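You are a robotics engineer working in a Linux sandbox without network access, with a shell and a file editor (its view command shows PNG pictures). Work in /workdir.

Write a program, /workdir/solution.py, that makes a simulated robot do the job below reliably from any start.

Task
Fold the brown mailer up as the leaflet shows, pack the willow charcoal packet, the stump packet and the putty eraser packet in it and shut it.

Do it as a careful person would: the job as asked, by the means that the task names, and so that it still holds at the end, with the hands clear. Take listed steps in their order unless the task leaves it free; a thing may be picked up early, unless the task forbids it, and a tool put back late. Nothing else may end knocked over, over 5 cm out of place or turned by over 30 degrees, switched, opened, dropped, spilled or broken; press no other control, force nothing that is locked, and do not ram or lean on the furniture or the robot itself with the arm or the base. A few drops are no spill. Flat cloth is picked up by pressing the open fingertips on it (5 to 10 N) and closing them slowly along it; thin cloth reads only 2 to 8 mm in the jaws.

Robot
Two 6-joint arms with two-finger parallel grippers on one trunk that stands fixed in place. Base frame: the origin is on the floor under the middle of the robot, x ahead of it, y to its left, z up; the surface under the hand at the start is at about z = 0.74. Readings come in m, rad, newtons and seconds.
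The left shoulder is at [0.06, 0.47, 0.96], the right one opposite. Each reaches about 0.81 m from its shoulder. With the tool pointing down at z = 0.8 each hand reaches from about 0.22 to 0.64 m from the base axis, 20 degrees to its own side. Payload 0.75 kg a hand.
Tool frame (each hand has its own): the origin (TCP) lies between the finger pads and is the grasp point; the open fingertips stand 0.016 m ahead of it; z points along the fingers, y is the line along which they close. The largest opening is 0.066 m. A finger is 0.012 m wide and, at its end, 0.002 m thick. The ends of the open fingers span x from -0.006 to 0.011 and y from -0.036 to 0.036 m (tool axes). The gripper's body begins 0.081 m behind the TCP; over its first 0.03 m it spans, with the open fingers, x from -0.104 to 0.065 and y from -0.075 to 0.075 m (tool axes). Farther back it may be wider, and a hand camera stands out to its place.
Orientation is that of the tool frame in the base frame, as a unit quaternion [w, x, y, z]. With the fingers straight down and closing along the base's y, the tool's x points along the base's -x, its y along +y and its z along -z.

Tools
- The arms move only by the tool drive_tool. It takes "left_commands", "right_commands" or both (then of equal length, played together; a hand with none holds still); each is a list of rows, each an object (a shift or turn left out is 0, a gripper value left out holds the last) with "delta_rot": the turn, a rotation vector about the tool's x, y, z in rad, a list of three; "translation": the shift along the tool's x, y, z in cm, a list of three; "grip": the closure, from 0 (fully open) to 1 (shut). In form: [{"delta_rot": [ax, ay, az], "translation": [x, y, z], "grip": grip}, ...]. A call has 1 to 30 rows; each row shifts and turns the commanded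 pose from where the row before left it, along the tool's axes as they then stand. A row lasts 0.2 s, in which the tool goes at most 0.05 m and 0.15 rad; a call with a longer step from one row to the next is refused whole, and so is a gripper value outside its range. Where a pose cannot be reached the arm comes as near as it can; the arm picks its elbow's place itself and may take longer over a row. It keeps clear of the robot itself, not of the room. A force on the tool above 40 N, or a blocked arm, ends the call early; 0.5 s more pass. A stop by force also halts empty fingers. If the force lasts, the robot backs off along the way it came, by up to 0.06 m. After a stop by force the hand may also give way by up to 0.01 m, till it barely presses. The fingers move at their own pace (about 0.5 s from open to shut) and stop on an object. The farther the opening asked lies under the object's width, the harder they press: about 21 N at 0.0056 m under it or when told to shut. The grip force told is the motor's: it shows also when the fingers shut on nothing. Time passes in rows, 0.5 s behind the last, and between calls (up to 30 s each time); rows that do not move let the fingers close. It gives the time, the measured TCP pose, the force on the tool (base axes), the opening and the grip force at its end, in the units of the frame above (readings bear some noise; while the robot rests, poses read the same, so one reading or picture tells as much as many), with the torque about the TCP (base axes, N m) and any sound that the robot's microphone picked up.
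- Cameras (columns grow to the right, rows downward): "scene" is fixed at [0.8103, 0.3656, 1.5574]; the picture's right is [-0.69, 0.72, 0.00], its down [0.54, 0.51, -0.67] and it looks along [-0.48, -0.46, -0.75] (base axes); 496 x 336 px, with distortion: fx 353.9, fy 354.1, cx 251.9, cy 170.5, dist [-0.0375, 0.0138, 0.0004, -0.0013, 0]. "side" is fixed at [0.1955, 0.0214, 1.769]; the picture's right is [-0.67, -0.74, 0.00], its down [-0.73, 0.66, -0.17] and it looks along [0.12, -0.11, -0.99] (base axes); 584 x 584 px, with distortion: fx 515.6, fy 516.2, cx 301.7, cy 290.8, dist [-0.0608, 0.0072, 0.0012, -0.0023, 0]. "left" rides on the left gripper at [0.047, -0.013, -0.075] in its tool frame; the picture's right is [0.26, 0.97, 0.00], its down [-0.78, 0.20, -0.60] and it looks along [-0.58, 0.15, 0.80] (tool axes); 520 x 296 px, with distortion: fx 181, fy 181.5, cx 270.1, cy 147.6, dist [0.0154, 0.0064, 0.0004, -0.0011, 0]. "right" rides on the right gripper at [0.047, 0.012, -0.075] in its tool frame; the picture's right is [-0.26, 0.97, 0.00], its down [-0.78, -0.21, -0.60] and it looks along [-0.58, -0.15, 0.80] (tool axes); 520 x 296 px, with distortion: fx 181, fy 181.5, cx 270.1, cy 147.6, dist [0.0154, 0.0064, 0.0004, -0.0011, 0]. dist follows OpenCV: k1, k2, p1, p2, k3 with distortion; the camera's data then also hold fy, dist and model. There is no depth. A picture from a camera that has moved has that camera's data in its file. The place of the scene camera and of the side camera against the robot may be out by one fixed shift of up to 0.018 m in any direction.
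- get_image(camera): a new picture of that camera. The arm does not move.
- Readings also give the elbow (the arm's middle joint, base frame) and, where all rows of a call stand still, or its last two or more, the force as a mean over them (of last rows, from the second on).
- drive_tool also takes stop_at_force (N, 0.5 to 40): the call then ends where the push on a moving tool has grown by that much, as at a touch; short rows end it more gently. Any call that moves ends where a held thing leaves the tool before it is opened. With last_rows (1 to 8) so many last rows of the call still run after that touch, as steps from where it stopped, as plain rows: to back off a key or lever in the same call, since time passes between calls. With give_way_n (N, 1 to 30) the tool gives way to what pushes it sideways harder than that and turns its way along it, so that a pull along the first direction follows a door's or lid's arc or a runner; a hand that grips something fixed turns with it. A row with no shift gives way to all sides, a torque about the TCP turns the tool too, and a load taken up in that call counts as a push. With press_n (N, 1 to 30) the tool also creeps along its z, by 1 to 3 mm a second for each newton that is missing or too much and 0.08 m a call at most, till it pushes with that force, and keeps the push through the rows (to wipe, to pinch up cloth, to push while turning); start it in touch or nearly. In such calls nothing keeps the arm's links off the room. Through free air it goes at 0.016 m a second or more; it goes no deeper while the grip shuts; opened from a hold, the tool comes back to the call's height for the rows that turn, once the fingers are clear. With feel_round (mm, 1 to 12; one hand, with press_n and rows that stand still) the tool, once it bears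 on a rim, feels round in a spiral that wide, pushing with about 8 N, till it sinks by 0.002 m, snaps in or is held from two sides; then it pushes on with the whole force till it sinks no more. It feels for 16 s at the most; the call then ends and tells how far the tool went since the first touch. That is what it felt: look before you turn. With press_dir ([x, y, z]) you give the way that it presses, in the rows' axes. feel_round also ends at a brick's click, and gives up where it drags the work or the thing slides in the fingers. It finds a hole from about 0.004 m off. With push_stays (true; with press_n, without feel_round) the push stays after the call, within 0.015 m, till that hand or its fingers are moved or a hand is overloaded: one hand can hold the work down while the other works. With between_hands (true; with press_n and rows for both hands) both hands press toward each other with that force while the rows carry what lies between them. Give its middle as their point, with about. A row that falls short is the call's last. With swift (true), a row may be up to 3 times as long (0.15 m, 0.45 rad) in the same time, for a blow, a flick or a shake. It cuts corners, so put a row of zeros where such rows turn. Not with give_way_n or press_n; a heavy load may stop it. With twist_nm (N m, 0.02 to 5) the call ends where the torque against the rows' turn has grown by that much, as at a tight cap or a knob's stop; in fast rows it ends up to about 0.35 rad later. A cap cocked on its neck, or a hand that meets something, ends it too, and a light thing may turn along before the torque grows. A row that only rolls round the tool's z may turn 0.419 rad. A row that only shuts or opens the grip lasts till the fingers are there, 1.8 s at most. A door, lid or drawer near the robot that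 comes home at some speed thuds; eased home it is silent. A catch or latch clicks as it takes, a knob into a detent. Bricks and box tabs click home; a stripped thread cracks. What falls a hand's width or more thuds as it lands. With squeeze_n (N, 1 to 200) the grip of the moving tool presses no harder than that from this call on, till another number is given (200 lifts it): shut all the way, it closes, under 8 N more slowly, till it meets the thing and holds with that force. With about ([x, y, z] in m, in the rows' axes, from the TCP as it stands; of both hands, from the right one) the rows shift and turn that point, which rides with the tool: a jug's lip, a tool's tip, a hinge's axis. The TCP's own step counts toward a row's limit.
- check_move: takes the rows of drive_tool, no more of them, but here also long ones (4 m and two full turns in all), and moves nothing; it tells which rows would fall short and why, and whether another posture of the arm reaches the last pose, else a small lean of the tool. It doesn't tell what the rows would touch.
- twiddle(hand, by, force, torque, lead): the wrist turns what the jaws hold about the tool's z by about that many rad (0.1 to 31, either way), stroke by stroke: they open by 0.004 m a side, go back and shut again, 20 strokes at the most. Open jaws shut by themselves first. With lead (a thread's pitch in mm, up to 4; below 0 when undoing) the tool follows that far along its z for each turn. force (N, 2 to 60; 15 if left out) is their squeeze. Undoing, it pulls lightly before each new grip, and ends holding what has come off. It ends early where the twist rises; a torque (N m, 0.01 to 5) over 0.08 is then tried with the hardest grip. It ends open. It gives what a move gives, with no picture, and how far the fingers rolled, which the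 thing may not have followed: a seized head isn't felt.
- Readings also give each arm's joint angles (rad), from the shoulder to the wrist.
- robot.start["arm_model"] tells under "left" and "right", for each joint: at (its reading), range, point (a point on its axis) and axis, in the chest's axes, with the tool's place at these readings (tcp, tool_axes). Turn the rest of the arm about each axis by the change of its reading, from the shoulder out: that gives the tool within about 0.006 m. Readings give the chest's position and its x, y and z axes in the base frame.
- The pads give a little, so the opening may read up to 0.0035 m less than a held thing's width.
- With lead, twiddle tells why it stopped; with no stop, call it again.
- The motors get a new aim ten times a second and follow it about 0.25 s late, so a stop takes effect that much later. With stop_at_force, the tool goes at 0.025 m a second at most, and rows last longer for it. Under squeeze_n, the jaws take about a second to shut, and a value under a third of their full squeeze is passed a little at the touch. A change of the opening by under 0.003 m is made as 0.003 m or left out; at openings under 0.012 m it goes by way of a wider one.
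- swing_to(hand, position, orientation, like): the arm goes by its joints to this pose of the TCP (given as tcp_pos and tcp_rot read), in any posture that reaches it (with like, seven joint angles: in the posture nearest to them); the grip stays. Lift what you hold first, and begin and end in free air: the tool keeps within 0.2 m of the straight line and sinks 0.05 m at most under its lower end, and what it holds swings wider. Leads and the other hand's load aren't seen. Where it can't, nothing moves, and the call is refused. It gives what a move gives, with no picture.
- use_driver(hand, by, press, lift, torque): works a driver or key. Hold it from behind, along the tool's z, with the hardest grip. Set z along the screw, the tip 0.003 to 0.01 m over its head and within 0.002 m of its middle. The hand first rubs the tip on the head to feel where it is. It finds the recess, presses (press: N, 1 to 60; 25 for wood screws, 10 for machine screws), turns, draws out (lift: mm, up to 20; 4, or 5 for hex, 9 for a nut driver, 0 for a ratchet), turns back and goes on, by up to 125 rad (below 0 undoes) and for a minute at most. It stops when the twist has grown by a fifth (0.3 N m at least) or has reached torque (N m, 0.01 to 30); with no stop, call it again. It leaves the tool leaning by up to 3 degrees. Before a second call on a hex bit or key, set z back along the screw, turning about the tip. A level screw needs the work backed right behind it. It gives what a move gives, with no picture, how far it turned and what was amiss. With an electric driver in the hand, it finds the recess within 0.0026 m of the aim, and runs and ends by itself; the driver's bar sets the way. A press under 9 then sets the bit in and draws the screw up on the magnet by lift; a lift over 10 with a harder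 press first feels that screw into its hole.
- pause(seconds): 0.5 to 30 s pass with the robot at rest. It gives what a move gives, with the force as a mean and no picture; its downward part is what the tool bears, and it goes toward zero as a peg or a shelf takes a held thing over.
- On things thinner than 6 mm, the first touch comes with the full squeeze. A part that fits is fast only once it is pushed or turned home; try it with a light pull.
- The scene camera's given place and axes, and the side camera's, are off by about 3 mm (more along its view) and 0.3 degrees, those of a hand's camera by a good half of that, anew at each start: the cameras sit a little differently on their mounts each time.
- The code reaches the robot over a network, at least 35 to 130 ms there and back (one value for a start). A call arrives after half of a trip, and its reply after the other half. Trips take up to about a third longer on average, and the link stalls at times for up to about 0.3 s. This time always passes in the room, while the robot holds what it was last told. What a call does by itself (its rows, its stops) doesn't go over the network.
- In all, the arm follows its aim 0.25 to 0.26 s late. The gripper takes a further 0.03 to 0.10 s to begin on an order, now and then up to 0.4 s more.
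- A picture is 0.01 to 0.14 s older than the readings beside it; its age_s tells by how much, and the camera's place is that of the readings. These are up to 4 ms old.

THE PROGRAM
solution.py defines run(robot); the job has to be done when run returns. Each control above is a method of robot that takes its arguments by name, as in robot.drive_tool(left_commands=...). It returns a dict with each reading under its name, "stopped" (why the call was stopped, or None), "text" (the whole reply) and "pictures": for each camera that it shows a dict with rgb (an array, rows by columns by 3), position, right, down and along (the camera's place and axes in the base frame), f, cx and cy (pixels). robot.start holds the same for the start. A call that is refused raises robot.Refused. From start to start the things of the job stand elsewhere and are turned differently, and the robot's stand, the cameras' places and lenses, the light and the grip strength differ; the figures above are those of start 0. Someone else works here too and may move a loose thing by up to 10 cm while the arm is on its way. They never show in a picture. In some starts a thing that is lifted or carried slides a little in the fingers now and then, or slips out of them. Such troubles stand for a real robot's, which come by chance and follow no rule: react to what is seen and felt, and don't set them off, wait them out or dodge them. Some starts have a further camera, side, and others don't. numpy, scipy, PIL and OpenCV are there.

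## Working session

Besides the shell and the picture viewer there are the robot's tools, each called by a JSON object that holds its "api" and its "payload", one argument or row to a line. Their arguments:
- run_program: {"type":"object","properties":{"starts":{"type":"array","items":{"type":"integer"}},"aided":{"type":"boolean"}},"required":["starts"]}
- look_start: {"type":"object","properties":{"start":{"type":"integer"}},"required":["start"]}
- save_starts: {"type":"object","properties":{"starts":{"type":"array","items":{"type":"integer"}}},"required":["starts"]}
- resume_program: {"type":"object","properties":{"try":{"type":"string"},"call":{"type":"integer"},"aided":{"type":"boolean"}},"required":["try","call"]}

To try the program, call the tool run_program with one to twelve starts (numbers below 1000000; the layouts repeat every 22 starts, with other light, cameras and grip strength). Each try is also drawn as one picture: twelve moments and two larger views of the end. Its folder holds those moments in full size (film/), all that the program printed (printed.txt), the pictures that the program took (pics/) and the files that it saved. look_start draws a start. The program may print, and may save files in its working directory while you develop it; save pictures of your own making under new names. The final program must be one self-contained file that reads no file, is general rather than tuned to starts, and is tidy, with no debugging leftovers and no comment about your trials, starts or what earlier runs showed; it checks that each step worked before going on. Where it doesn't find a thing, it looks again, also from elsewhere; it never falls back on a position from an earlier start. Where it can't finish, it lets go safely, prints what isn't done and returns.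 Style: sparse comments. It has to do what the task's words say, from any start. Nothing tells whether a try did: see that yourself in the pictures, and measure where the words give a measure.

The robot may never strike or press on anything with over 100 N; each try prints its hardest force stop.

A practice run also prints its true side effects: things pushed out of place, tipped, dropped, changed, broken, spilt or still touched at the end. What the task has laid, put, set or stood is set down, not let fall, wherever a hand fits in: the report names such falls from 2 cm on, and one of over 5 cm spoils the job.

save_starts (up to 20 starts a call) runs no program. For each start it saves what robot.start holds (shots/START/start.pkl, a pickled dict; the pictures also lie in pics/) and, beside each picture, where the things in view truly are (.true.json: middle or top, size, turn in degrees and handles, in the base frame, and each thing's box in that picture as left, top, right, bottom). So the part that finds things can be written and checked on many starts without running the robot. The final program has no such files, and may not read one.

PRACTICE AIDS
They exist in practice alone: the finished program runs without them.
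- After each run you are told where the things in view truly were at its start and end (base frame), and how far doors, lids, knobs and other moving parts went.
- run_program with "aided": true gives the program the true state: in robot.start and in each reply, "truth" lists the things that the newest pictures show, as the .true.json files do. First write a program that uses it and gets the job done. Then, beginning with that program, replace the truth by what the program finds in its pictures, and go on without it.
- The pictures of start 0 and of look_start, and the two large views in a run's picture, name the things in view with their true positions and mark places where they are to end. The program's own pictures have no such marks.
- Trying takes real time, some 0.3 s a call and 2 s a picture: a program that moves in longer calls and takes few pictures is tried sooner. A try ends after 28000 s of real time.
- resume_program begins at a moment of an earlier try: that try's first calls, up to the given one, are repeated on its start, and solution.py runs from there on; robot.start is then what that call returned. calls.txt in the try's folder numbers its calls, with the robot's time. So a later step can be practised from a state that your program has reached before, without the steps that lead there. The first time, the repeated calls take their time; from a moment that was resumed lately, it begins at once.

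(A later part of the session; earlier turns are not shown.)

{"api": "run_program", "payload": {
  "starts": [138,139,140,141,142,143,144,145,146,147,148,149],
  "aided": false
}}

```text
start 138: the program ran to its end; ended at 1091 s after 472 calls; force stops 0; side effects: none; picture: runs/110_start138/film.png
truly, at the start (base frame, m): brown mailer middle [0.311, 0.045, 0.741], turned -90.0 degrees; willow charcoal packet middle [0.506, -0.397, 0.766], turned -151.0 degrees; brown mailer inside top [0.315, 0.045, 0.743], turned -90.0 degrees; stump packet middle [0.464, -0.323, 0.766], turned -151.0 degrees; putty eraser packet middle [0.422, -0.249, 0.766], turned -151.0 degrees; brown mailer back wall middle [0.395, 0.044, 0.741], turned to -0.0 degrees (shut 90.0, open 0.0); brown mailer right back ear middle [0.393, -0.063, 0.741], turned to 0.0 degrees (shut 90.0, open 0.0); brown mailer front wall middle [0.229, 0.045, 0.741], turned to 0.0 degrees (shut 90.0, open 0.0); brown mailer right outer wall middle [0.311, -0.075, 0.741], turned to -0.0 degrees (shut 90.0, open 0.0); brown mailer left back ear middle [0.393, 0.152, 0.741], turned to 0.0 degrees (shut 90.0, open 0.0); brown mailer left outer wall middle [0.311, 0.165, 0.741], turned to -0.0 degrees (shut 90.0, open 0.0); brown mailer lid middle [0.476, 0.044, 0.741], turned to -0.0 degrees (shut 90.0, open 0.0); brown mailer right wall top middle [0.311, -0.11, 0.741], turned to -0.0 degrees (shut 90.0, open 0.0); brown mailer right front ear middle [0.23, -0.063, 0.741], turned to -0.0 degrees (shut 90.0, open 0.0); brown mailer right lid wing middle [0.476, -0.056, 0.741], turned to 0.0 degrees (shut 90.0, open 0.0); brown mailer left front ear middle [0.23, 0.152, 0.741], turned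 to -0.0 degrees (shut 90.0, open 0.0)
truly, at the end (base frame, m): brown mailer middle [0.351, 0.106, 0.741], turned -100.0 degrees; willow charcoal packet middle [0.347, 0.103, 0.751], turned 80.0 degrees; brown mailer inside top [0.355, 0.105, 0.743], turned -100.0 degrees; stump packet middle [0.345, 0.102, 0.767], turned 80.0 degrees; putty eraser packet middle [0.347, 0.104, 0.783], turned 79.0 degrees; goods board middle [0.464, -0.323, 0.749], turned -151.0 degrees; brown mailer left wall top middle [0.366, 0.19, 0.804], turned to 94.1 degrees (shut 90.0, open 0.0); brown mailer left front ear middle [0.337, 0.194, 0.772], turned to 89.5 degrees (shut 90.0, open 0.0); brown mailer left outer wall middle [0.366, 0.193, 0.773], turned to 89.6 degrees (shut 90.0, open 0.0)
truly, parts that move: brown mailer back wall turns from 90 (shut) to 0 (open) degrees: -0 at the start, -0 to 140.9 on the way, 91.2 at the end; brown mailer right back ear turns from 90 (shut) to 0 (open) degrees: 0 at the start, -6.4 to 149.8 on the way, 89.5 at the end; brown mailer front wall turns from 90 (shut) to 0 (open) degrees: 0 at the start, 0 to 144.4 on the way, 89.2 at the end; brown mailer right outer wall turns from 90 (shut) to 0 (open) degrees: -0 at the start, -0 to 90.5 on the way, 89.6 at the end; brown mailer left back ear turns from 90 (shut) to 0 (open) degrees: 0 at the start, -21.2 to 154.6 on the way, 89.5 at the end; brown mailer left outer wall turns from 90 (shut) to 0 (open) degrees: -0 at the start, -0 to 90.7 on the way, 89.6 at the end; brown mailer lid turns from 90 (shut) to 0 (open) degrees: -0 at the start, -70.2 to 91.5 on the way, 91.4 at the end; brown mailer right wall top turns from 90 (shut) to 0 (open) degrees: -0 at the start, -0 to 98.9 on the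 way, 89.8 at the end
The mailer is folded, packed and shut.

start 139: the program ran to its end; ended at 1186 s after 525 calls; force stops 0; side effects: none; picture: runs/110_start139/film.png
truly, at the start (base frame, m): brown mailer middle [0.399, 0.201, 0.741], turned -68.0 degrees; willow charcoal packet middle [0.345, -0.272, 0.766], turned 97.0 degrees; brown mailer inside top [0.403, 0.202, 0.743], turned -68.0 degrees; stump packet middle [0.429, -0.262, 0.766], turned 97.0 degrees; putty eraser packet middle [0.513, -0.251, 0.766], turned 97.0 degrees; brown mailer right outer wall middle [0.444, 0.089, 0.741], turned to -0.0 degrees (shut 90.0, open 0.0); brown mailer right front ear middle [0.364, 0.07, 0.741], turned to -0.0 degrees (shut 90.0, open 0.0); brown mailer front wall middle [0.323, 0.17, 0.741], turned to 0.0 degrees (shut 90.0, open 0.0); brown mailer right wall top middle [0.457, 0.057, 0.741], turned to -0.0 degrees (shut 90.0, open 0.0); brown mailer right back ear middle [0.515, 0.132, 0.741], turned to 0.0 degrees (shut 90.0, open 0.0); brown mailer back wall middle [0.476, 0.232, 0.741], turned to -0.0 degrees (shut 90.0, open 0.0); brown mailer right inner wall middle [0.47, 0.026, 0.741], turned to -0.0 degrees (shut 90.0, open 0.0); brown mailer left front ear middle [0.283, 0.27, 0.741], turned to -0.0 degrees (shut 90.0, open 0.0); brown mailer left outer wall middle [0.354, 0.312, 0.741], turned to -0.0 degrees (shut 90.0, open 0.0); brown mailer left back ear middle [0.435, 0.331, 0.741], turned to 0.0 degrees (shut 90.0, open 0.0); brown mailer right lid wing middle [0.589, 0.169, 0.741], turned to 0.0 degrees (shut 90.0, open 0.0)
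truly, at the end (base frame, m): brown mailer middle [0.394, 0.088, 0.741], turned -90.0 degrees; willow charcoal packet middle [0.39, 0.092, 0.751], turned 90.0 degrees; brown mailer inside top [0.398, 0.088, 0.743], turned -90.0 degrees; stump packet middle [0.391, 0.088, 0.767], turned 90.0 degrees; putty eraser packet middle [0.389, 0.088, 0.783], turned 90.0 degrees; goods board middle [0.429, -0.262, 0.749], turned 97.0 degrees
truly, parts that move: brown mailer right outer wall turns from 90 (shut) to 0 (open) degrees: -0 at the start, -0 to 90.5 on the way, 89.6 at the end; brown mailer right front ear turns from 90 (shut) to 0 (open) degrees: -0 at the start, -19 to 155.1 on the way, 89.5 at the end; brown mailer front wall turns from 90 (shut) to 0 (open) degrees: 0 at the start, -0.6 to 144.9 on the way, 89.2 at the end; brown mailer right wall top turns from 90 (shut) to 0 (open) degrees: -0 at the start, -0.1 to 98.6 on the way, 94 at the end; brown mailer right back ear turns from 90 (shut) to 0 (open) degrees: 0 at the start, -6.1 to 161.4 on the way, 89.5 at the end; brown mailer back wall turns from 90 (shut) to 0 (open) degrees: -0 at the start, -0 to 140.9 on the way, 91.2 at the end; brown mailer right inner wall turns from 90 (shut) to 0 (open) degrees: -0 at the start, -0 to 109.4 on the way, 85.3 at the end; brown mailer left front ear turns from 90 (shut) to 0 (open) degrees: -0 at the start, -21.3 to 165.3 on the way, 89.5 at the end
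packing the willow charcoal packet: the willow charcoal packet is not where it was
The mailer is folded, packed and shut.

start 140: the program ran to its end; ended at 1184 s after 522 calls; force stops 0; side effects: none; picture: runs/110_start140/film.png
truly, at the start (base frame, m): brown mailer middle [0.353, 0.026, 0.741], turned -128.0 degrees; willow charcoal packet middle [0.334, -0.309, 0.766], turned 94.0 degrees; brown mailer inside top [0.356, 0.023, 0.743], turned -128.0 degrees; stump packet middle [0.419, -0.303, 0.766], turned 94.0 degrees; putty eraser packet middle [0.504, -0.297, 0.766], turned 94.0 degrees; brown mailer right front ear middle [0.223, -0.008, 0.741], turned to -0.0 degrees (shut 90.0, open 0.0); brown mailer front wall middle [0.288, 0.077, 0.741], turned to 0.0 degrees (shut 90.0, open 0.0); brown mailer right outer wall middle [0.279, -0.068, 0.741], turned to -0.0 degrees (shut 90.0, open 0.0); brown mailer right wall top middle [0.257, -0.096, 0.741], turned to -0.0 degrees (shut 90.0, open 0.0); goods board middle [0.419, -0.303, 0.749], turned 94.0 degrees; brown mailer right back ear middle [0.351, -0.109, 0.741], turned to 0.0 degrees (shut 90.0, open 0.0); brown mailer back wall middle [0.419, -0.026, 0.741], turned to -0.0 degrees (shut 90.0, open 0.0); brown mailer right inner wall middle [0.236, -0.123, 0.741], turned to -0.0 degrees (shut 90.0, open 0.0); brown mailer left front ear middle [0.355, 0.161, 0.741], turned to -0.0 degrees (shut 90.0, open 0.0); brown mailer left outer wall middle [0.427, 0.12, 0.741], turned to -0.0 degrees (shut 90.0, open 0.0); brown mailer left back ear middle [0.484, 0.06, 0.741], turned to 0.0 degrees (shut 90.0, open 0.0)
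truly, at the end (base frame, m): brown mailer middle [0.384, 0.097, 0.741], turned -93.0 degrees; willow charcoal packet middle [0.378, 0.097, 0.751], turned 88.0 degrees; brown mailer inside top [0.388, 0.096, 0.743], turned -93.0 degrees; stump packet middle [0.379, 0.098, 0.767], turned 87.0 degrees; putty eraser packet middle [0.379, 0.097, 0.783], turned 88.0 degrees; goods board middle [0.419, -0.303, 0.749], turned 94.0 degrees; brown mailer left wall top middle [0.389, 0.182, 0.804], turned to 94.1 degrees (shut 90.0, open 0.0); brown mailer left front ear middle [0.359, 0.183, 0.772], turned to 89.5 degrees (shut 90.0, open 0.0)
truly, parts that move: brown mailer right front ear turns from 90 (shut) to 0 (open) degrees: -0 at the start, -20.7 to 153.4 on the way, 89.5 at the end; brown mailer front wall turns from 90 (shut) to 0 (open) degrees: 0 at the start, -0.7 to 145.5 on the way, 89.2 at the end; brown mailer right outer wall turns from 90 (shut) to 0 (open) degrees: -0 at the start, -0 to 90.5 on the way, 89.6 at the end; brown mailer right wall top turns from 90 (shut) to 0 (open) degrees: -0 at the start, -0 to 98.6 on the way, 93.4 at the end; brown mailer right back ear turns from 90 (shut) to 0 (open) degrees: 0 at the start, -6.8 to 160.3 on the way, 89.5 at the end; brown mailer back wall turns from 90 (shut) to 0 (open) degrees: -0 at the start, -0 to 141.4 on the way, 91.2 at the end; brown mailer right inner wall turns from 90 (shut) to 0 (open) degrees: -0 at the start, -0 to 109.3 on the way, 85.9 at the end; brown mailer left front ear turns from 90 (shut) to 0 (open) degrees: -0 at the start, -24.3 to 151.8 on the way, 89.5 at the end
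The mailer is folded, packed and shut.

start 141: the program ran to its end; ended at 1140 s after 510 calls; force stops 0; side effects: none; picture: runs/110_start141/film.png
truly, at the start (base frame, m): brown mailer middle [0.35, 0.115, 0.741], turned -91.0 degrees; willow charcoal packet middle [0.405, -0.318, 0.766], turned 128.0 degrees; brown mailer inside top [0.354, 0.115, 0.743], turned -91.0 degrees; stump packet middle [0.472, -0.266, 0.766], turned 128.0 degrees; putty eraser packet middle [0.539, -0.213, 0.766], turned 128.0 degrees; brown mailer right outer wall middle [0.347, -0.005, 0.741], turned to -0.0 degrees (shut 90.0, open 0.0); brown mailer right wall top middle [0.346, -0.04, 0.741], turned to -0.0 degrees (shut 90.0, open 0.0); brown mailer right back ear middle [0.429, 0.006, 0.741], turned to 0.0 degrees (shut 90.0, open 0.0); goods board middle [0.472, -0.266, 0.749], turned 128.0 degrees; brown mailer right front ear middle [0.266, 0.01, 0.741], turned to -0.0 degrees (shut 90.0, open 0.0); brown mailer right inner wall middle [0.345, -0.073, 0.741], turned to -0.0 degrees (shut 90.0, open 0.0); brown mailer back wall middle [0.433, 0.113, 0.741], turned to -0.0 degrees (shut 90.0, open 0.0); brown mailer front wall middle [0.267, 0.117, 0.741], turned to 0.0 degrees (shut 90.0, open 0.0); brown mailer right lid wing middle [0.512, 0.011, 0.741], turned to 0.0 degrees (shut 90.0, open 0.0); brown mailer lid middle [0.514, 0.111, 0.741], turned to -0.0 degrees (shut 90.0, open 0.0); brown mailer left outer wall middle [0.353, 0.235, 0.741], turned to -0.0 degrees (shut 90.0, open 0.0)
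truly, at the end (base frame, m): brown mailer middle [0.367, 0.116, 0.741], turned -90.0 degrees; willow charcoal packet middle [0.362, 0.119, 0.751], turned 90.0 degrees; stump packet middle [0.363, 0.116, 0.767], turned 89.0 degrees; putty eraser packet middle [0.361, 0.119, 0.783], turned 89.0 degrees; brown mailer left wall top middle [0.367, 0.201, 0.804], turned to 94.7 degrees (shut 90.0, open 0.0); brown mailer left front ear middle [0.338, 0.201, 0.772], turned to 89.5 degrees (shut 90.0, open 0.0); brown mailer left outer wall middle [0.367, 0.204, 0.773], turned to 89.6 degrees (shut 90.0, open 0.0); goods board middle [0.472, -0.266, 0.749], turned 128.0 degrees; brown mailer left inner wall middle [0.367, 0.197, 0.773], turned to 84.7 degrees (shut 90.0, open 0.0); brown mailer left lid wing middle [0.369, 0.192, 0.779], turned to 92.3 degrees (shut 90.0, open 0.0); brown mailer left back ear middle [0.395, 0.201, 0.771], turned to 89.5 degrees (shut 90.0, open 0.0)
truly, parts that move: brown mailer right outer wall turns from 90 (shut) to 0 (open) degrees: -0 at the start, -0 to 90.5 on the way, 89.6 at the end; brown mailer right wall top turns from 90 (shut) to 0 (open) degrees: -0 at the start, -0 to 98.5 on the way, 94 at the end; brown mailer right back ear turns from 90 (shut) to 0 (open) degrees: 0 at the start, -5.6 to 161.2 on the way, 89.5 at the end; brown mailer right front ear turns from 90 (shut) to 0 (open) degrees: -0 at the start, -20.1 to 154.7 on the way, 89.5 at the end; brown mailer right inner wall turns from 90 (shut) to 0 (open) degrees: -0 at the start, -0 to 108.9 on the way, 85.3 at the end; brown mailer back wall turns from 90 (shut) to 0 (open) degrees: -0 at the start, -0.1 to 140.7 on the way, 91.2 at the end; brown mailer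 front wall turns from 90 (shut) to 0 (open) degrees: 0 at the start, 0 to 145.3 on the way, 89.2 at the end; brown mailer right lid wing turns from 90 (shut) to 0 (open) degrees: 0 at the start, 0 to 156 on the way, 93.1 at the end
packing the putty eraser packet: the putty eraser packet is not where it was
The mailer is folded, packed and shut.

start 142: the program ran to its end; ended at 1139 s after 489 calls; force stops 0; side effects: none; picture: runs/110_start142/film.png
truly, at the start (base frame, m): brown mailer middle [0.347, 0.24, 0.741], turned -87.0 degrees; willow charcoal packet middle [0.527, -0.07, 0.766], turned -18.0 degrees; brown mailer inside top [0.351, 0.24, 0.743], turned -87.0 degrees; stump packet middle [0.501, -0.151, 0.766], turned -18.0 degrees; putty eraser packet middle [0.474, -0.231, 0.766], turned -18.0 degrees; brown mailer back wall middle [0.43, 0.244, 0.741], turned to -0.0 degrees (shut 90.0, open 0.0); brown mailer left back ear middle [0.423, 0.352, 0.741], turned to 0.0 degrees (shut 90.0, open 0.0); brown mailer left outer wall middle [0.341, 0.36, 0.741], turned to -0.0 degrees (shut 90.0, open 0.0); brown mailer front wall middle [0.265, 0.236, 0.741], turned to 0.0 degrees (shut 90.0, open 0.0); brown mailer lid middle [0.511, 0.248, 0.741], turned to -0.0 degrees (shut 90.0, open 0.0); brown mailer right back ear middle [0.434, 0.137, 0.741], turned to 0.0 degrees (shut 90.0, open 0.0); brown mailer right outer wall middle [0.353, 0.12, 0.741], turned to -0.0 degrees (shut 90.0, open 0.0); brown mailer left wall top middle [0.34, 0.395, 0.741], turned to -0.0 degrees (shut 90.0, open 0.0); brown mailer left front ear middle [0.261, 0.344, 0.741], turned to -0.0 degrees (shut 90.0, open 0.0); brown mailer left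 lid wing middle [0.507, 0.348, 0.741], turned to 0.0 degrees (shut 90.0, open 0.0); brown mailer right front ear middle [0.271, 0.129, 0.741], turned to -0.0 degrees (shut 90.0, open 0.0)
truly, at the end (base frame, m): brown mailer middle [0.377, 0.111, 0.741], turned -92.0 degrees; willow charcoal packet middle [0.373, 0.109, 0.751], turned 87.0 degrees; brown mailer inside top [0.381, 0.111, 0.743], turned -92.0 degrees; stump packet middle [0.372, 0.114, 0.767], turned 87.0 degrees; putty eraser packet middle [0.372, 0.115, 0.783], turned -93.0 degrees; brown mailer left wall top middle [0.38, 0.196, 0.804], turned to 93.8 degrees (shut 90.0, open 0.0); brown mailer left front ear middle [0.35, 0.197, 0.772], turned to 89.5 degrees (shut 90.0, open 0.0); brown mailer left outer wall middle [0.38, 0.199, 0.773], turned to 89.6 degrees (shut 90.0, open 0.0); brown mailer left inner wall middle [0.379, 0.192, 0.773], turned to 85.5 degrees (shut 90.0, open 0.0); brown mailer left lid wing middle [0.381, 0.188, 0.779], turned to 89.9 degrees (shut 90.0, open 0.0)
truly, parts that move: brown mailer back wall turns from 90 (shut) to 0 (open) degrees: -0 at the start, -0 to 141.6 on the way, 91.2 at the end; brown mailer left back ear turns from 90 (shut) to 0 (open) degrees: 0 at the start, -22.7 to 154.8 on the way, 89.5 at the end; brown mailer left outer wall turns from 90 (shut) to 0 (open) degrees: -0 at the start, -0 to 90.5 on the way, 89.6 at the end; brown mailer front wall turns from 90 (shut) to 0 (open) degrees: 0 at the start, 0 to 145.1 on the way, 89.2 at the end; brown mailer lid turns from 90 (shut) to 0 (open) degrees: -0 at the start, -79.6 to 91.5 on the way, 91.5 at the end; brown mailer right back ear turns from 90 (shut) to 0 (open) degrees: 0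 at the start, -7 to 163.8 on the way, 89.5 at the end; brown mailer right outer wall turns from 90 (shut) to 0 (open) degrees: -0 at the start, -0 to 90.5 on the way, 89.6 at the end; brown mailer left wall top turns from 90 (shut) to 0 (open) degrees: -0 at the start, -0 to 98.8 on the way, 93.8 at the end
The mailer is folded, packed and shut.

start 143: the program ran to its end; ended at 1121 s after 488 calls; force stops 0; side effects: none; picture: runs/110_start143/film.png
truly, at the start (base frame, m): brown mailer middle [0.404, 0.123, 0.741], turned -85.0 degrees; willow charcoal packet middle [0.483, -0.391, 0.766], turned -137.0 degrees; brown mailer inside top [0.408, 0.124, 0.743], turned -85.0 degrees; stump packet middle [0.425, -0.329, 0.766], turned -137.0 degrees; putty eraser packet middle [0.367, -0.267, 0.766], turned -137.0 degrees; goods board middle [0.425, -0.329, 0.749], turned -137.0 degrees; brown mailer right front ear middle [0.332, 0.01, 0.741], turned to -0.0 degrees (shut 90.0, open 0.0); brown mailer front wall middle [0.322, 0.117, 0.741], turned to 0.0 degrees (shut 90.0, open 0.0); brown mailer right outer wall middle [0.414, 0.004, 0.741], turned to -0.0 degrees (shut 90.0, open 0.0); brown mailer right wall top middle [0.417, -0.031, 0.741], turned to -0.0 degrees (shut 90.0, open 0.0); brown mailer left front ear middle [0.314, 0.224, 0.741], turned to -0.0 degrees (shut 90.0, open 0.0); brown mailer right inner wall middle [0.42, -0.065, 0.741], turned to -0.0 degrees (shut 90.0, open 0.0); brown mailer right back ear middle [0.494, 0.023, 0.741], turned to 0.0 degrees (shut 90.0, open 0.0); brown mailer left outer wall middle [0.394, 0.243, 0.741], turned to -0.0 degrees (shut 90.0, open 0.0); brown mailer back wall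 middle [0.487, 0.13, 0.741], turned to -0.0 degrees (shut 90.0, open 0.0); brown mailer left wall top middle [0.391, 0.278, 0.741], turned to -0.0 degrees (shut 90.0, open 0.0)
truly, at the end (base frame, m): brown mailer middle [0.366, 0.098, 0.741], turned -100.0 degrees; willow charcoal packet middle [0.364, 0.104, 0.751], turned -99.0 degrees; brown mailer inside top [0.37, 0.097, 0.743], turned -100.0 degrees; stump packet middle [0.365, 0.107, 0.767], turned 80.0 degrees; putty eraser packet middle [0.364, 0.106, 0.783], turned 81.0 degrees; goods board middle [0.425, -0.329, 0.749], turned -137.0 degrees; brown mailer left wall top middle [0.381, 0.182, 0.804], turned to 93.7 degrees (shut 90.0, open 0.0); brown mailer left front ear middle [0.352, 0.187, 0.772], turned to 89.5 degrees (shut 90.0, open 0.0)
truly, parts that move: brown mailer right front ear turns from 90 (shut) to 0 (open) degrees: -0 at the start, -19.3 to 155.8 on the way, 89.5 at the end; brown mailer front wall turns from 90 (shut) to 0 (open) degrees: 0 at the start, 0 to 145 on the way, 89.2 at the end; brown mailer right outer wall turns from 90 (shut) to 0 (open) degrees: -0 at the start, -0 to 90.5 on the way, 89.6 at the end; brown mailer right wall top turns from 90 (shut) to 0 (open) degrees: -0 at the start, -0 to 97.8 on the way, 93.3 at the end; brown mailer left front ear turns from 90 (shut) to 0 (open) degrees: -0 at the start, -20.9 to 154.5 on the way, 89.5 at the end; brown mailer right inner wall turns from 90 (shut) to 0 (open) degrees: -0 at the start, -0 to 109.4 on the way, 86 at the end; brown mailer right back ear turns from 90 (shut) to 0 (open) degrees: 0 at the start, -6.5 to 146 on the way, 89.5 at the end; brown mailer left outer wall turns from 90 (shut) to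 0 (open) degrees: -0 at the start, -0 to 90.5 on the way, 89.6 at the end
The mailer is folded, packed and shut.

start 144: the program ran to its end; ended at 1092 s after 476 calls; force stops 0; side effects: none; picture: runs/110_start144/film.png
truly, at the start (base frame, m): brown mailer middle [0.353, 0.142, 0.741], turned -91.0 degrees; willow charcoal packet middle [0.336, -0.182, 0.766], turned 25.0 degrees; brown mailer inside top [0.357, 0.142, 0.743], turned -91.0 degrees; stump packet middle [0.372, -0.26, 0.766], turned 25.0 degrees; putty eraser packet middle [0.408, -0.337, 0.766], turned 25.0 degrees; brown mailer back wall middle [0.436, 0.14, 0.741], turned to -0.0 degrees (shut 90.0, open 0.0); brown mailer right back ear middle [0.432, 0.033, 0.741], turned to 0.0 degrees (shut 90.0, open 0.0); brown mailer right outer wall middle [0.35, 0.022, 0.741], turned to -0.0 degrees (shut 90.0, open 0.0); brown mailer left back ear middle [0.437, 0.248, 0.741], turned to 0.0 degrees (shut 90.0, open 0.0); brown mailer front wall middle [0.271, 0.144, 0.741], turned to 0.0 degrees (shut 90.0, open 0.0); brown mailer lid middle [0.518, 0.138, 0.741], turned to -0.0 degrees (shut 90.0, open 0.0); brown mailer left outer wall middle [0.356, 0.262, 0.741], turned to -0.0 degrees (shut 90.0, open 0.0); brown mailer right wall top middle [0.35, -0.013, 0.741], turned to -0.0 degrees (shut 90.0, open 0.0); brown mailer right lid wing middle [0.515, 0.038, 0.741], turned to 0.0 degrees (shut 90.0, open 0.0); brown mailer right front ear middle [0.269, 0.036, 0.741], turned to -0.0 degrees (shut 90.0, open 0.0); brown mailer left lid wing middle [0.52, 0.238, 0.741], turned to 0.0 degrees (shut 90.0, open 0.0)
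truly, at the end (base frame, m): brown mailer middle [0.362, 0.092, 0.741], turned -100.0 degrees; willow charcoal packet middle [0.359, 0.098, 0.751], turned -100.0 degrees; brown mailer inside top [0.366, 0.091, 0.743], turned -100.0 degrees; stump packet middle [0.356, 0.091, 0.767], turned -100.0 degrees; putty eraser packet middle [0.358, 0.1, 0.783], turned -100.0 degrees; goods board middle [0.372, -0.26, 0.749], turned 25.0 degrees; brown mailer left wall top middle [0.376, 0.176, 0.804], turned to 94.7 degrees (shut 90.0, open 0.0); brown mailer left front ear middle [0.347, 0.18, 0.772], turned to 89.5 degrees (shut 90.0, open 0.0)
truly, parts that move: brown mailer back wall turns from 90 (shut) to 0 (open) degrees: -0 at the start, -0 to 142 on the way, 91.2 at the end; brown mailer right back ear turns from 90 (shut) to 0 (open) degrees: 0 at the start, -7.4 to 157.9 on the way, 89.5 at the end; brown mailer right outer wall turns from 90 (shut) to 0 (open) degrees: -0 at the start, -0 to 90.5 on the way, 89.6 at the end; brown mailer left back ear turns from 90 (shut) to 0 (open) degrees: 0 at the start, -23.2 to 155.7 on the way, 89.5 at the end; brown mailer front wall turns from 90 (shut) to 0 (open) degrees: 0 at the start, 0 to 145.9 on the way, 89.2 at the end; brown mailer lid turns from 90 (shut) to 0 (open) degrees: -0 at the start, -77 to 91.5 on the way, 91.4 at the end; brown mailer left outer wall turns from 90 (shut) to 0 (open) degrees: -0 at the start, -0 to 90.5 on the way, 89.6 at the end; brown mailer right wall top turns from 90 (shut) to 0 (open) degrees: -0 at the start, -0.1 to 98.6 on the way, 94 at the end
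The mailer is folded, packed and shut.

start 145: the program ran to its end; ended at 1131 s after 495 calls; force stops 0; side effects: none; picture: runs/110_start145/film.png
truly, at the start (base frame, m): brown mailer middle [0.403, 0.254, 0.741], turned -87.0 degrees; willow charcoal packet middle [0.52, -0.228, 0.766], turned -165.0 degrees; brown mailer inside top [0.407, 0.254, 0.743], turned -87.0 degrees; stump packet middle [0.498, -0.146, 0.766], turned -165.0 degrees; putty eraser packet middle [0.476, -0.064, 0.766], turned -165.0 degrees; brown mailer right front ear middle [0.327, 0.142, 0.741], turned to -0.0 degrees (shut 90.0, open 0.0); brown mailer right outer wall middle [0.409, 0.134, 0.741], turned to -0.0 degrees (shut 90.0, open 0.0); brown mailer front wall middle [0.321, 0.25, 0.741], turned to 0.0 degrees (shut 90.0, open 0.0); brown mailer right wall top middle [0.411, 0.099, 0.741], turned to -0.0 degrees (shut 90.0, open 0.0); brown mailer right back ear middle [0.49, 0.15, 0.741], turned to 0.0 degrees (shut 90.0, open 0.0); brown mailer right inner wall middle [0.413, 0.065, 0.741], turned to -0.0 degrees (shut 90.0, open 0.0); brown mailer back wall middle [0.487, 0.258, 0.741], turned to -0.0 degrees (shut 90.0, open 0.0); brown mailer left front ear middle [0.317, 0.357, 0.741], turned to -0.0 degrees (shut 90.0, open 0.0); brown mailer left outer wall middle [0.397, 0.373, 0.741], turned to -0.0 degrees (shut 90.0, open 0.0); brown mailer right lid wing middle [0.573, 0.162, 0.741], turned to 0.0 degrees (shut 90.0, open 0.0); brown mailer left back ear middle [0.48, 0.365, 0.741], turned to 0.0 degrees (shut 90.0, open 0.0)
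truly, at the end (base frame, m): brown mailer middle [0.367, 0.084, 0.741], turned -94.0 degrees; willow charcoal packet middle [0.363, 0.086, 0.751], turned -94.0 degrees; brown mailer inside top [0.371, 0.083, 0.743], turned -94.0 degrees; stump packet middle [0.364, 0.085, 0.767], turned -95.0 degrees; putty eraser packet middle [0.363, 0.086, 0.783], turned -96.0 degrees
truly, parts that move: brown mailer right front ear turns from 90 (shut) to 0 (open) degrees: -0 at the start, -21.5 to 154.6 on the way, 89.5 at the end; brown mailer right outer wall turns from 90 (shut) to 0 (open) degrees: -0 at the start, -0 to 90.5 on the way, 89.6 at the end; brown mailer front wall turns from 90 (shut) to 0 (open) degrees: 0 at the start, 0 to 145.8 on the way, 89.2 at the end; brown mailer right wall top turns from 90 (shut) to 0 (open) degrees: -0 at the start, -0.1 to 98.4 on the way, 93.8 at the end; brown mailer right back ear turns from 90 (shut) to 0 (open) degrees: 0 at the start, -6.9 to 168.7 on the way, 89.5 at the end; brown mailer right inner wall turns from 90 (shut) to 0 (open) degrees: -0 at the start, -0 to 109.1 on the way, 85.5 at the end; brown mailer back wall turns from 90 (shut) to 0 (open) degrees: -0 at the start, -0 to 141.8 on the way, 91.2 at the end; brown mailer left front ear turns from 90 (shut) to 0 (open) degrees: -0 at the start, -23.7 to 151.9 on the way, 89.5 at the end
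The mailer is folded, packed and shut.

start 146: the program ran to its end; ended at 1233 s after 564 calls; force stops 0; side effects: none; picture: runs/110_start146/film.png
truly, at the start (base frame, m): brown mailer middle [0.346, 0.265, 0.741], turned -97.0 degrees; willow charcoal packet middle [0.578, -0.121, 0.766], turned -81.0 degrees; brown mailer inside top [0.35, 0.265, 0.743], turned -97.0 degrees; stump packet middle [0.494, -0.134, 0.766], turned -81.0 degrees; putty eraser packet middle [0.41, -0.147, 0.766], turned -81.0 degrees; brown mailer back wall middle [0.428, 0.255, 0.741], turned to -0.0 degrees (shut 90.0, open 0.0); brown mailer right back ear middle [0.414, 0.149, 0.741], turned to 0.0 degrees (shut 90.0, open 0.0); brown mailer right outer wall middle [0.331, 0.146, 0.741], turned to -0.0 degrees (shut 90.0, open 0.0); brown mailer right wall top middle [0.327, 0.111, 0.741], turned to -0.0 degrees (shut 90.0, open 0.0); brown mailer lid middle [0.509, 0.246, 0.741], turned to -0.0 degrees (shut 90.0, open 0.0); brown mailer front wall middle [0.264, 0.275, 0.741], turned to 0.0 degrees (shut 90.0, open 0.0); brown mailer right lid wing middle [0.497, 0.146, 0.741], turned to 0.0 degrees (shut 90.0, open 0.0); brown mailer right front ear middle [0.252, 0.168, 0.741], turned to -0.0 degrees (shut 90.0, open 0.0); brown mailer left back ear middle [0.44, 0.362, 0.741], turned to 0.0 degrees (shut 90.0, open 0.0); brown mailer left outer wall middle [0.36, 0.384, 0.741], turned to -0.0 degrees (shut 90.0, open 0.0); brown mailer right inner wall middle [0.323, 0.078, 0.741], turned to -0.0 degrees (shut 90.0, open 0.0)
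truly, at the end (base frame, m): brown mailer middle [0.375, 0.117, 0.741], turned -93.0 degrees; willow charcoal packet middle [0.369, 0.123, 0.751], turned -90.0 degrees; stump packet middle [0.37, 0.118, 0.767], turned -93.0 degrees; putty eraser packet middle [0.37, 0.119, 0.783], turned -93.0 degrees; brown mailer left wall top middle [0.38, 0.202, 0.804], turned to 94.6 degrees (shut 90.0, open 0.0); brown mailer left front ear middle [0.35, 0.203, 0.772], turned to 89.5 degrees (shut 90.0, open 0.0); brown mailer left outer wall middle [0.38, 0.205, 0.773], turned to 89.6 degrees (shut 90.0, open 0.0); brown mailer left inner wall middle [0.38, 0.198, 0.773], turned to 84.7 degrees (shut 90.0, open 0.0); brown mailer left lid wing middle [0.381, 0.192, 0.779], turned to 92.9 degrees (shut 90.0, open 0.0); brown mailer left back ear middle [0.408, 0.2, 0.771], turned to 89.5 degrees (shut 90.0, open 0.0)
truly, parts that move: brown mailer back wall turns from 90 (shut) to 0 (open) degrees: -0 at the start, -0 to 141.1 on the way, 91.2 at the end; brown mailer right back ear turns from 90 (shut) to 0 (open) degrees: 0 at the start, -6.4 to 158.5 on the way, 89.5 at the end; brown mailer right outer wall turns from 90 (shut) to 0 (open) degrees: -0 at the start, -1.6 to 90.5 on the way, 89.6 at the end; brown mailer right wall top turns from 90 (shut) to 0 (open) degrees: -0 at the start, -0 to 98.6 on the way, 93.9 at the end; brown mailer lid turns from 90 (shut) to 0 (open) degrees: -0 at the start, -75.5 to 91.5 on the way, 91.5 at the end; brown mailer front wall turns from 90 (shut) to 0 (open) degrees: 0 at the start, 0 to 145 on the way, 89.2 at the end; brown mailer right lid wing turns from 90 (shut) to 0 (open) degrees: 0 at the start, 0 to 157 on the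 way, 93.8 at the end; brown mailer right front ear turns from 90 (shut) to 0 (open) degrees: -0 at the start, -19.3 to 155.1 on the way, 89.5 at the end
packing the stump packet: the stump packet is not where it was
packing the stump packet: the packet is not in the jaws as it should be
The mailer is folded, packed and shut.

start 147: the program ran to its end; ended at 1228 s after 541 calls; force stops 0; side effects: none; picture: runs/110_start147/film.png
truly, at the start (base frame, m): brown mailer middle [0.351, 0.236, 0.741], turned -123.0 degrees; willow charcoal packet middle [0.495, -0.308, 0.766], turned -175.0 degrees; brown mailer inside top [0.355, 0.234, 0.743], turned -123.0 degrees; stump packet middle [0.487, -0.223, 0.766], turned -175.0 degrees; putty eraser packet middle [0.479, -0.138, 0.766], turned -175.0 degrees; goods board middle [0.487, -0.223, 0.749], turned -175.0 degrees; brown mailer right wall top middle [0.267, 0.106, 0.741], turned to -0.0 degrees (shut 90.0, open 0.0); brown mailer right outer wall middle [0.286, 0.135, 0.741], turned to -0.0 degrees (shut 90.0, open 0.0); brown mailer right inner wall middle [0.249, 0.077, 0.741], turned to -0.0 degrees (shut 90.0, open 0.0); brown mailer right front ear middle [0.224, 0.19, 0.741], turned to -0.0 degrees (shut 90.0, open 0.0); brown mailer right back ear middle [0.361, 0.101, 0.741], turned to 0.0 degrees (shut 90.0, open 0.0); brown mailer right lid wing middle [0.435, 0.063, 0.741], turned to 0.0 degrees (shut 90.0, open 0.0); brown mailer front wall middle [0.282, 0.281, 0.741], turned to 0.0 degrees (shut 90.0, open 0.0); brown mailer back wall middle [0.421, 0.191, 0.741], turned to -0.0 degrees (shut 90.0, open 0.0); brown mailer lid middle [0.489, 0.146, 0.741], turned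 to -0.0 degrees (shut 90.0, open 0.0); brown mailer left front ear middle [0.341, 0.37, 0.741], turned to -0.0 degrees (shut 90.0, open 0.0)
truly, at the end (base frame, m): brown mailer middle [0.353, 0.109, 0.741], turned -92.0 degrees; willow charcoal packet middle [0.35, 0.107, 0.751], turned -92.0 degrees; putty eraser packet middle [0.351, 0.109, 0.783], turned -93.0 degrees; brown mailer left wall top middle [0.356, 0.194, 0.804], turned to 94.0 degrees (shut 90.0, open 0.0); brown mailer left front ear middle [0.327, 0.195, 0.772], turned to 89.5 degrees (shut 90.0, open 0.0); brown mailer left outer wall middle [0.357, 0.197, 0.773], turned to 89.6 degrees (shut 90.0, open 0.0); brown mailer left inner wall middle [0.356, 0.19, 0.773], turned to 85.3 degrees (shut 90.0, open 0.0); brown mailer left lid wing middle [0.358, 0.185, 0.779], turned to 90.7 degrees (shut 90.0, open 0.0); brown mailer left back ear middle [0.385, 0.193, 0.771], turned to 89.5 degrees (shut 90.0, open 0.0)
truly, parts that move: brown mailer right wall top turns from 90 (shut) to 0 (open) degrees: -0 at the start, -0 to 98.2 on the way, 93.8 at the end; brown mailer right outer wall turns from 90 (shut) to 0 (open) degrees: -0 at the start, -0 to 90.5 on the way, 89.6 at the end; brown mailer right inner wall turns from 90 (shut) to 0 (open) degrees: -0 at the start, -0 to 109.8 on the way, 85.6 at the end; brown mailer right front ear turns from 90 (shut) to 0 (open) degrees: -0 at the start, -19.6 to 154.6 on the way, 89.5 at the end; brown mailer right back ear turns from 90 (shut) to 0 (open) degrees: 0 at the start, -6.4 to 159.8 on the way, 89.5 at the end; brown mailer right lid wing turns from 90 (shut) to 0 (open) degrees: 0 at the start, 0 to 152.3 on the way, 90.8 at the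 end; brown mailer front wall turns from 90 (shut) to 0 (open) degrees: 0 at the start, -0.3 to 145.1 on the way, 89.2 at the end; brown mailer back wall turns from 90 (shut) to 0 (open) degrees: -0 at the start, -0.1 to 141.1 on the way, 91.2 at the end
packing the putty eraser packet: the putty eraser packet is not where it was
The mailer is folded, packed and shut.

start 148: the program ran to its end; ended at 1177 s after 504 calls; force stops 0; side effects: none; picture: runs/110_start148/film.png
truly, at the start (base frame, m): brown mailer middle [0.32, 0.079, 0.741], turned -100.0 degrees; willow charcoal packet middle [0.43, -0.411, 0.766], turned 171.0 degrees; brown mailer inside top [0.324, 0.079, 0.743], turned -100.0 degrees; stump packet middle [0.444, -0.327, 0.766], turned 171.0 degrees; putty eraser packet middle [0.458, -0.243, 0.766], turned 171.0 degrees; brown mailer right back ear middle [0.382, -0.041, 0.741], turned to 0.0 degrees (shut 90.0, open 0.0); brown mailer right outer wall middle [0.3, -0.039, 0.741], turned to -0.0 degrees (shut 90.0, open 0.0); brown mailer back wall middle [0.402, 0.065, 0.741], turned to -0.0 degrees (shut 90.0, open 0.0); brown mailer right wall top middle [0.294, -0.073, 0.741], turned to -0.0 degrees (shut 90.0, open 0.0); goods board middle [0.444, -0.327, 0.749], turned 171.0 degrees; brown mailer right lid wing middle [0.465, -0.048, 0.741], turned to 0.0 degrees (shut 90.0, open 0.0); brown mailer right inner wall middle [0.288, -0.107, 0.741], turned to -0.0 degrees (shut 90.0, open 0.0); brown mailer right front ear middle [0.221, -0.013, 0.741], turned to -0.0 degrees (shut 90.0, open 0.0); brown mailer lid middle [0.482, 0.051, 0.741], turned to -0.0 degrees (shut 90.0, open 0.0); brown mailer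 front wall middle [0.239, 0.094, 0.741], turned to 0.0 degrees (shut 90.0, open 0.0); brown mailer left back ear middle [0.419, 0.171, 0.741], turned to 0.0 degrees (shut 90.0, open 0.0)
truly, at the end (base frame, m): brown mailer middle [0.372, 0.088, 0.741], turned -91.0 degrees; willow charcoal packet middle [0.366, 0.086, 0.751], turned 88.0 degrees; brown mailer inside top [0.376, 0.088, 0.743], turned -91.0 degrees; stump packet middle [0.368, 0.092, 0.767], turned 88.0 degrees; putty eraser packet middle [0.367, 0.09, 0.783], turned 88.0 degrees; goods board middle [0.444, -0.327, 0.749], turned 171.0 degrees; brown mailer left wall top middle [0.374, 0.173, 0.804], turned to 94.0 degrees (shut 90.0, open 0.0)
truly, parts that move: brown mailer right back ear turns from 90 (shut) to 0 (open) degrees: 0 at the start, -5.6 to 155.9 on the way, 89.5 at the end; brown mailer right outer wall turns from 90 (shut) to 0 (open) degrees: -0 at the start, -0 to 90.5 on the way, 89.6 at the end; brown mailer back wall turns from 90 (shut) to 0 (open) degrees: -0 at the start, -0 to 140.6 on the way, 91.2 at the end; brown mailer right wall top turns from 90 (shut) to 0 (open) degrees: -0 at the start, -0.1 to 98.6 on the way, 94 at the end; brown mailer right lid wing turns from 90 (shut) to 0 (open) degrees: 0 at the start, 0 to 150.9 on the way, 90 at the end; brown mailer right inner wall turns from 90 (shut) to 0 (open) degrees: -0 at the start, -0 to 109.3 on the way, 85.3 at the end; brown mailer right front ear turns from 90 (shut) to 0 (open) degrees: -0 at the start, -18.1 to 155.3 on the way, 89.5 at the end; brown mailer lid turns from 90 (shut) to 0 (open) degrees: -0 at the start, -79.7 to 91.5 on the way, 91.4 at the end
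packing the putty eraser packet: the putty eraser packet is not where it was
The mailer is folded, packed and shut.

start 149: the program ran to its end; ended at 1105 s after 482 calls; force stops 0; side effects: none; picture: runs/110_start149/film.png
truly, at the start (base frame, m): brown mailer middle [0.358, 0.082, 0.741], turned -81.0 degrees; willow charcoal packet middle [0.508, -0.258, 0.766], turned -31.0 degrees; brown mailer inside top [0.362, 0.082, 0.743], turned -81.0 degrees; stump packet middle [0.464, -0.33, 0.766], turned -31.0 degrees; putty eraser packet middle [0.42, -0.403, 0.766], turned -31.0 degrees; brown mailer front wall middle [0.276, 0.068, 0.741], turned to 0.0 degrees (shut 90.0, open 0.0); brown mailer back wall middle [0.44, 0.095, 0.741], turned to -0.0 degrees (shut 90.0, open 0.0); brown mailer right outer wall middle [0.377, -0.037, 0.741], turned to -0.0 degrees (shut 90.0, open 0.0); goods board middle [0.464, -0.33, 0.749], turned -31.0 degrees; brown mailer right front ear middle [0.295, -0.038, 0.741], turned to -0.0 degrees (shut 90.0, open 0.0); brown mailer right back ear middle [0.456, -0.011, 0.741], turned to 0.0 degrees (shut 90.0, open 0.0); brown mailer right wall top middle [0.383, -0.071, 0.741], turned to -0.0 degrees (shut 90.0, open 0.0); brown mailer left outer wall middle [0.339, 0.2, 0.741], turned to -0.0 degrees (shut 90.0, open 0.0); brown mailer left front ear middle [0.26, 0.175, 0.741], turned to -0.0 degrees (shut 90.0, open 0.0); brown mailer left back ear middle [0.421, 0.201, 0.741], turned to 0.0 degrees (shut 90.0, open 0.0); brown mailer right inner wall middle [0.388, -0.105, 0.741], turned to -0.0 degrees (shut 90.0, open 0.0)
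truly, at the end (base frame, m): brown mailer middle [0.344, 0.112, 0.741], turned -93.0 degrees; willow charcoal packet middle [0.34, 0.116, 0.751], turned -92.0 degrees; stump packet middle [0.338, 0.117, 0.767], turned -93.0 degrees; putty eraser packet middle [0.339, 0.116, 0.783], turned -93.0 degrees; goods board middle [0.464, -0.33, 0.749], turned -31.0 degrees; brown mailer left wall top middle [0.349, 0.197, 0.804], turned to 94.5 degrees (shut 90.0, open 0.0); brown mailer left front ear middle [0.32, 0.199, 0.772], turned to 89.5 degrees (shut 90.0, open 0.0); brown mailer left outer wall middle [0.349, 0.201, 0.773], turned to 89.6 degrees (shut 90.0, open 0.0); brown mailer left inner wall middle [0.349, 0.194, 0.773], turned to 84.8 degrees (shut 90.0, open 0.0); brown mailer left lid wing middle [0.35, 0.188, 0.779], turned to 92.7 degrees (shut 90.0, open 0.0); brown mailer left back ear middle [0.377, 0.196, 0.771], turned to 89.5 degrees (shut 90.0, open 0.0)
truly, parts that move: brown mailer front wall turns from 90 (shut) to 0 (open) degrees: 0 at the start, 0 to 144.5 on the way, 89.2 at the end; brown mailer back wall turns from 90 (shut) to 0 (open) degrees: -0 at the start, -0 to 140.3 on the way, 91.2 at the end; brown mailer right outer wall turns from 90 (shut) to 0 (open) degrees: -0 at the start, -0 to 90.5 on the way, 89.6 at the end; brown mailer right front ear turns from 90 (shut) to 0 (open) degrees: -0 at the start, -18.1 to 155 on the way, 89.5 at the end; brown mailer right back ear turns from 90 (shut) to 0 (open) degrees: 0 at the start, -5.3 to 156.6 on the way, 89.5 at the end; brown mailer right wall top turns from 90 (shut) to 0 (open) degrees: -0 at the start, -0 to 98.7 on the way, 94 at the end; brown mailer left outer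 wall turns from 90 (shut) to 0 (open) degrees: -0 at the start, -0 to 90.5 on the way, 89.6 at the end; brown mailer left front ear turns from 90 (shut) to 0 (open) degrees: -0 at the start, -20.8 to 154.8 on the way, 89.5 at the end
The mailer is folded, packed and shut.
```

```bash
cd /workdir; cmp solution.py old/solution_110.py && echo same; python3 dev/ends.py 110 v/ends.png; ls runs/110_start146 runs/110_start146/film; cat dev/ends.py
```

```text
same
runs/110_start146:
calls.txt
film
film.png
pics
printed.txt
solution.py

runs/110_start146/film:
00_0s.png
01_47s.png
02_86s.png
03_124s.png
04_194s.png
05_289s.png
06_387s.png
07_534s.png
08_749s.png
09_927s.png
10_1093s.png
11_1233s.png
"last wrist picture of each try of a run, side by side: python3 dev/ends.py RUN OUT"
import sys,glob,re
from PIL import Image,ImageDraw
ds=sorted(glob.glob(f'/workdir/runs/{sys.argv[1]}_start*'),key=lambda d:int(d.split('start')[-1]))
W,H=400,230; im=Image.new('RGB',(W*4,H*((len(ds)+3)//4)))
for i,d in enumerate(ds):
    f=sorted(glob.glob(d+'/pics/*_left.png')+glob.glob(d+'/pics/*_right.png'),key=lambda f:int(re.findall(r'(\d+)_',f.split('/')[-1])[0]))[-1]
    a=Image.open(f).convert('RGB').crop((130,0,400,155)).resize((W,H),Image.LANCZOS); ImageDraw.Draw(a).text((4,4),d.split('start')[-1],fill=(255,0,0))
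    im.paste(a,(W*(i%4),H*(i//4)))
im.save(sys.argv[2])
```

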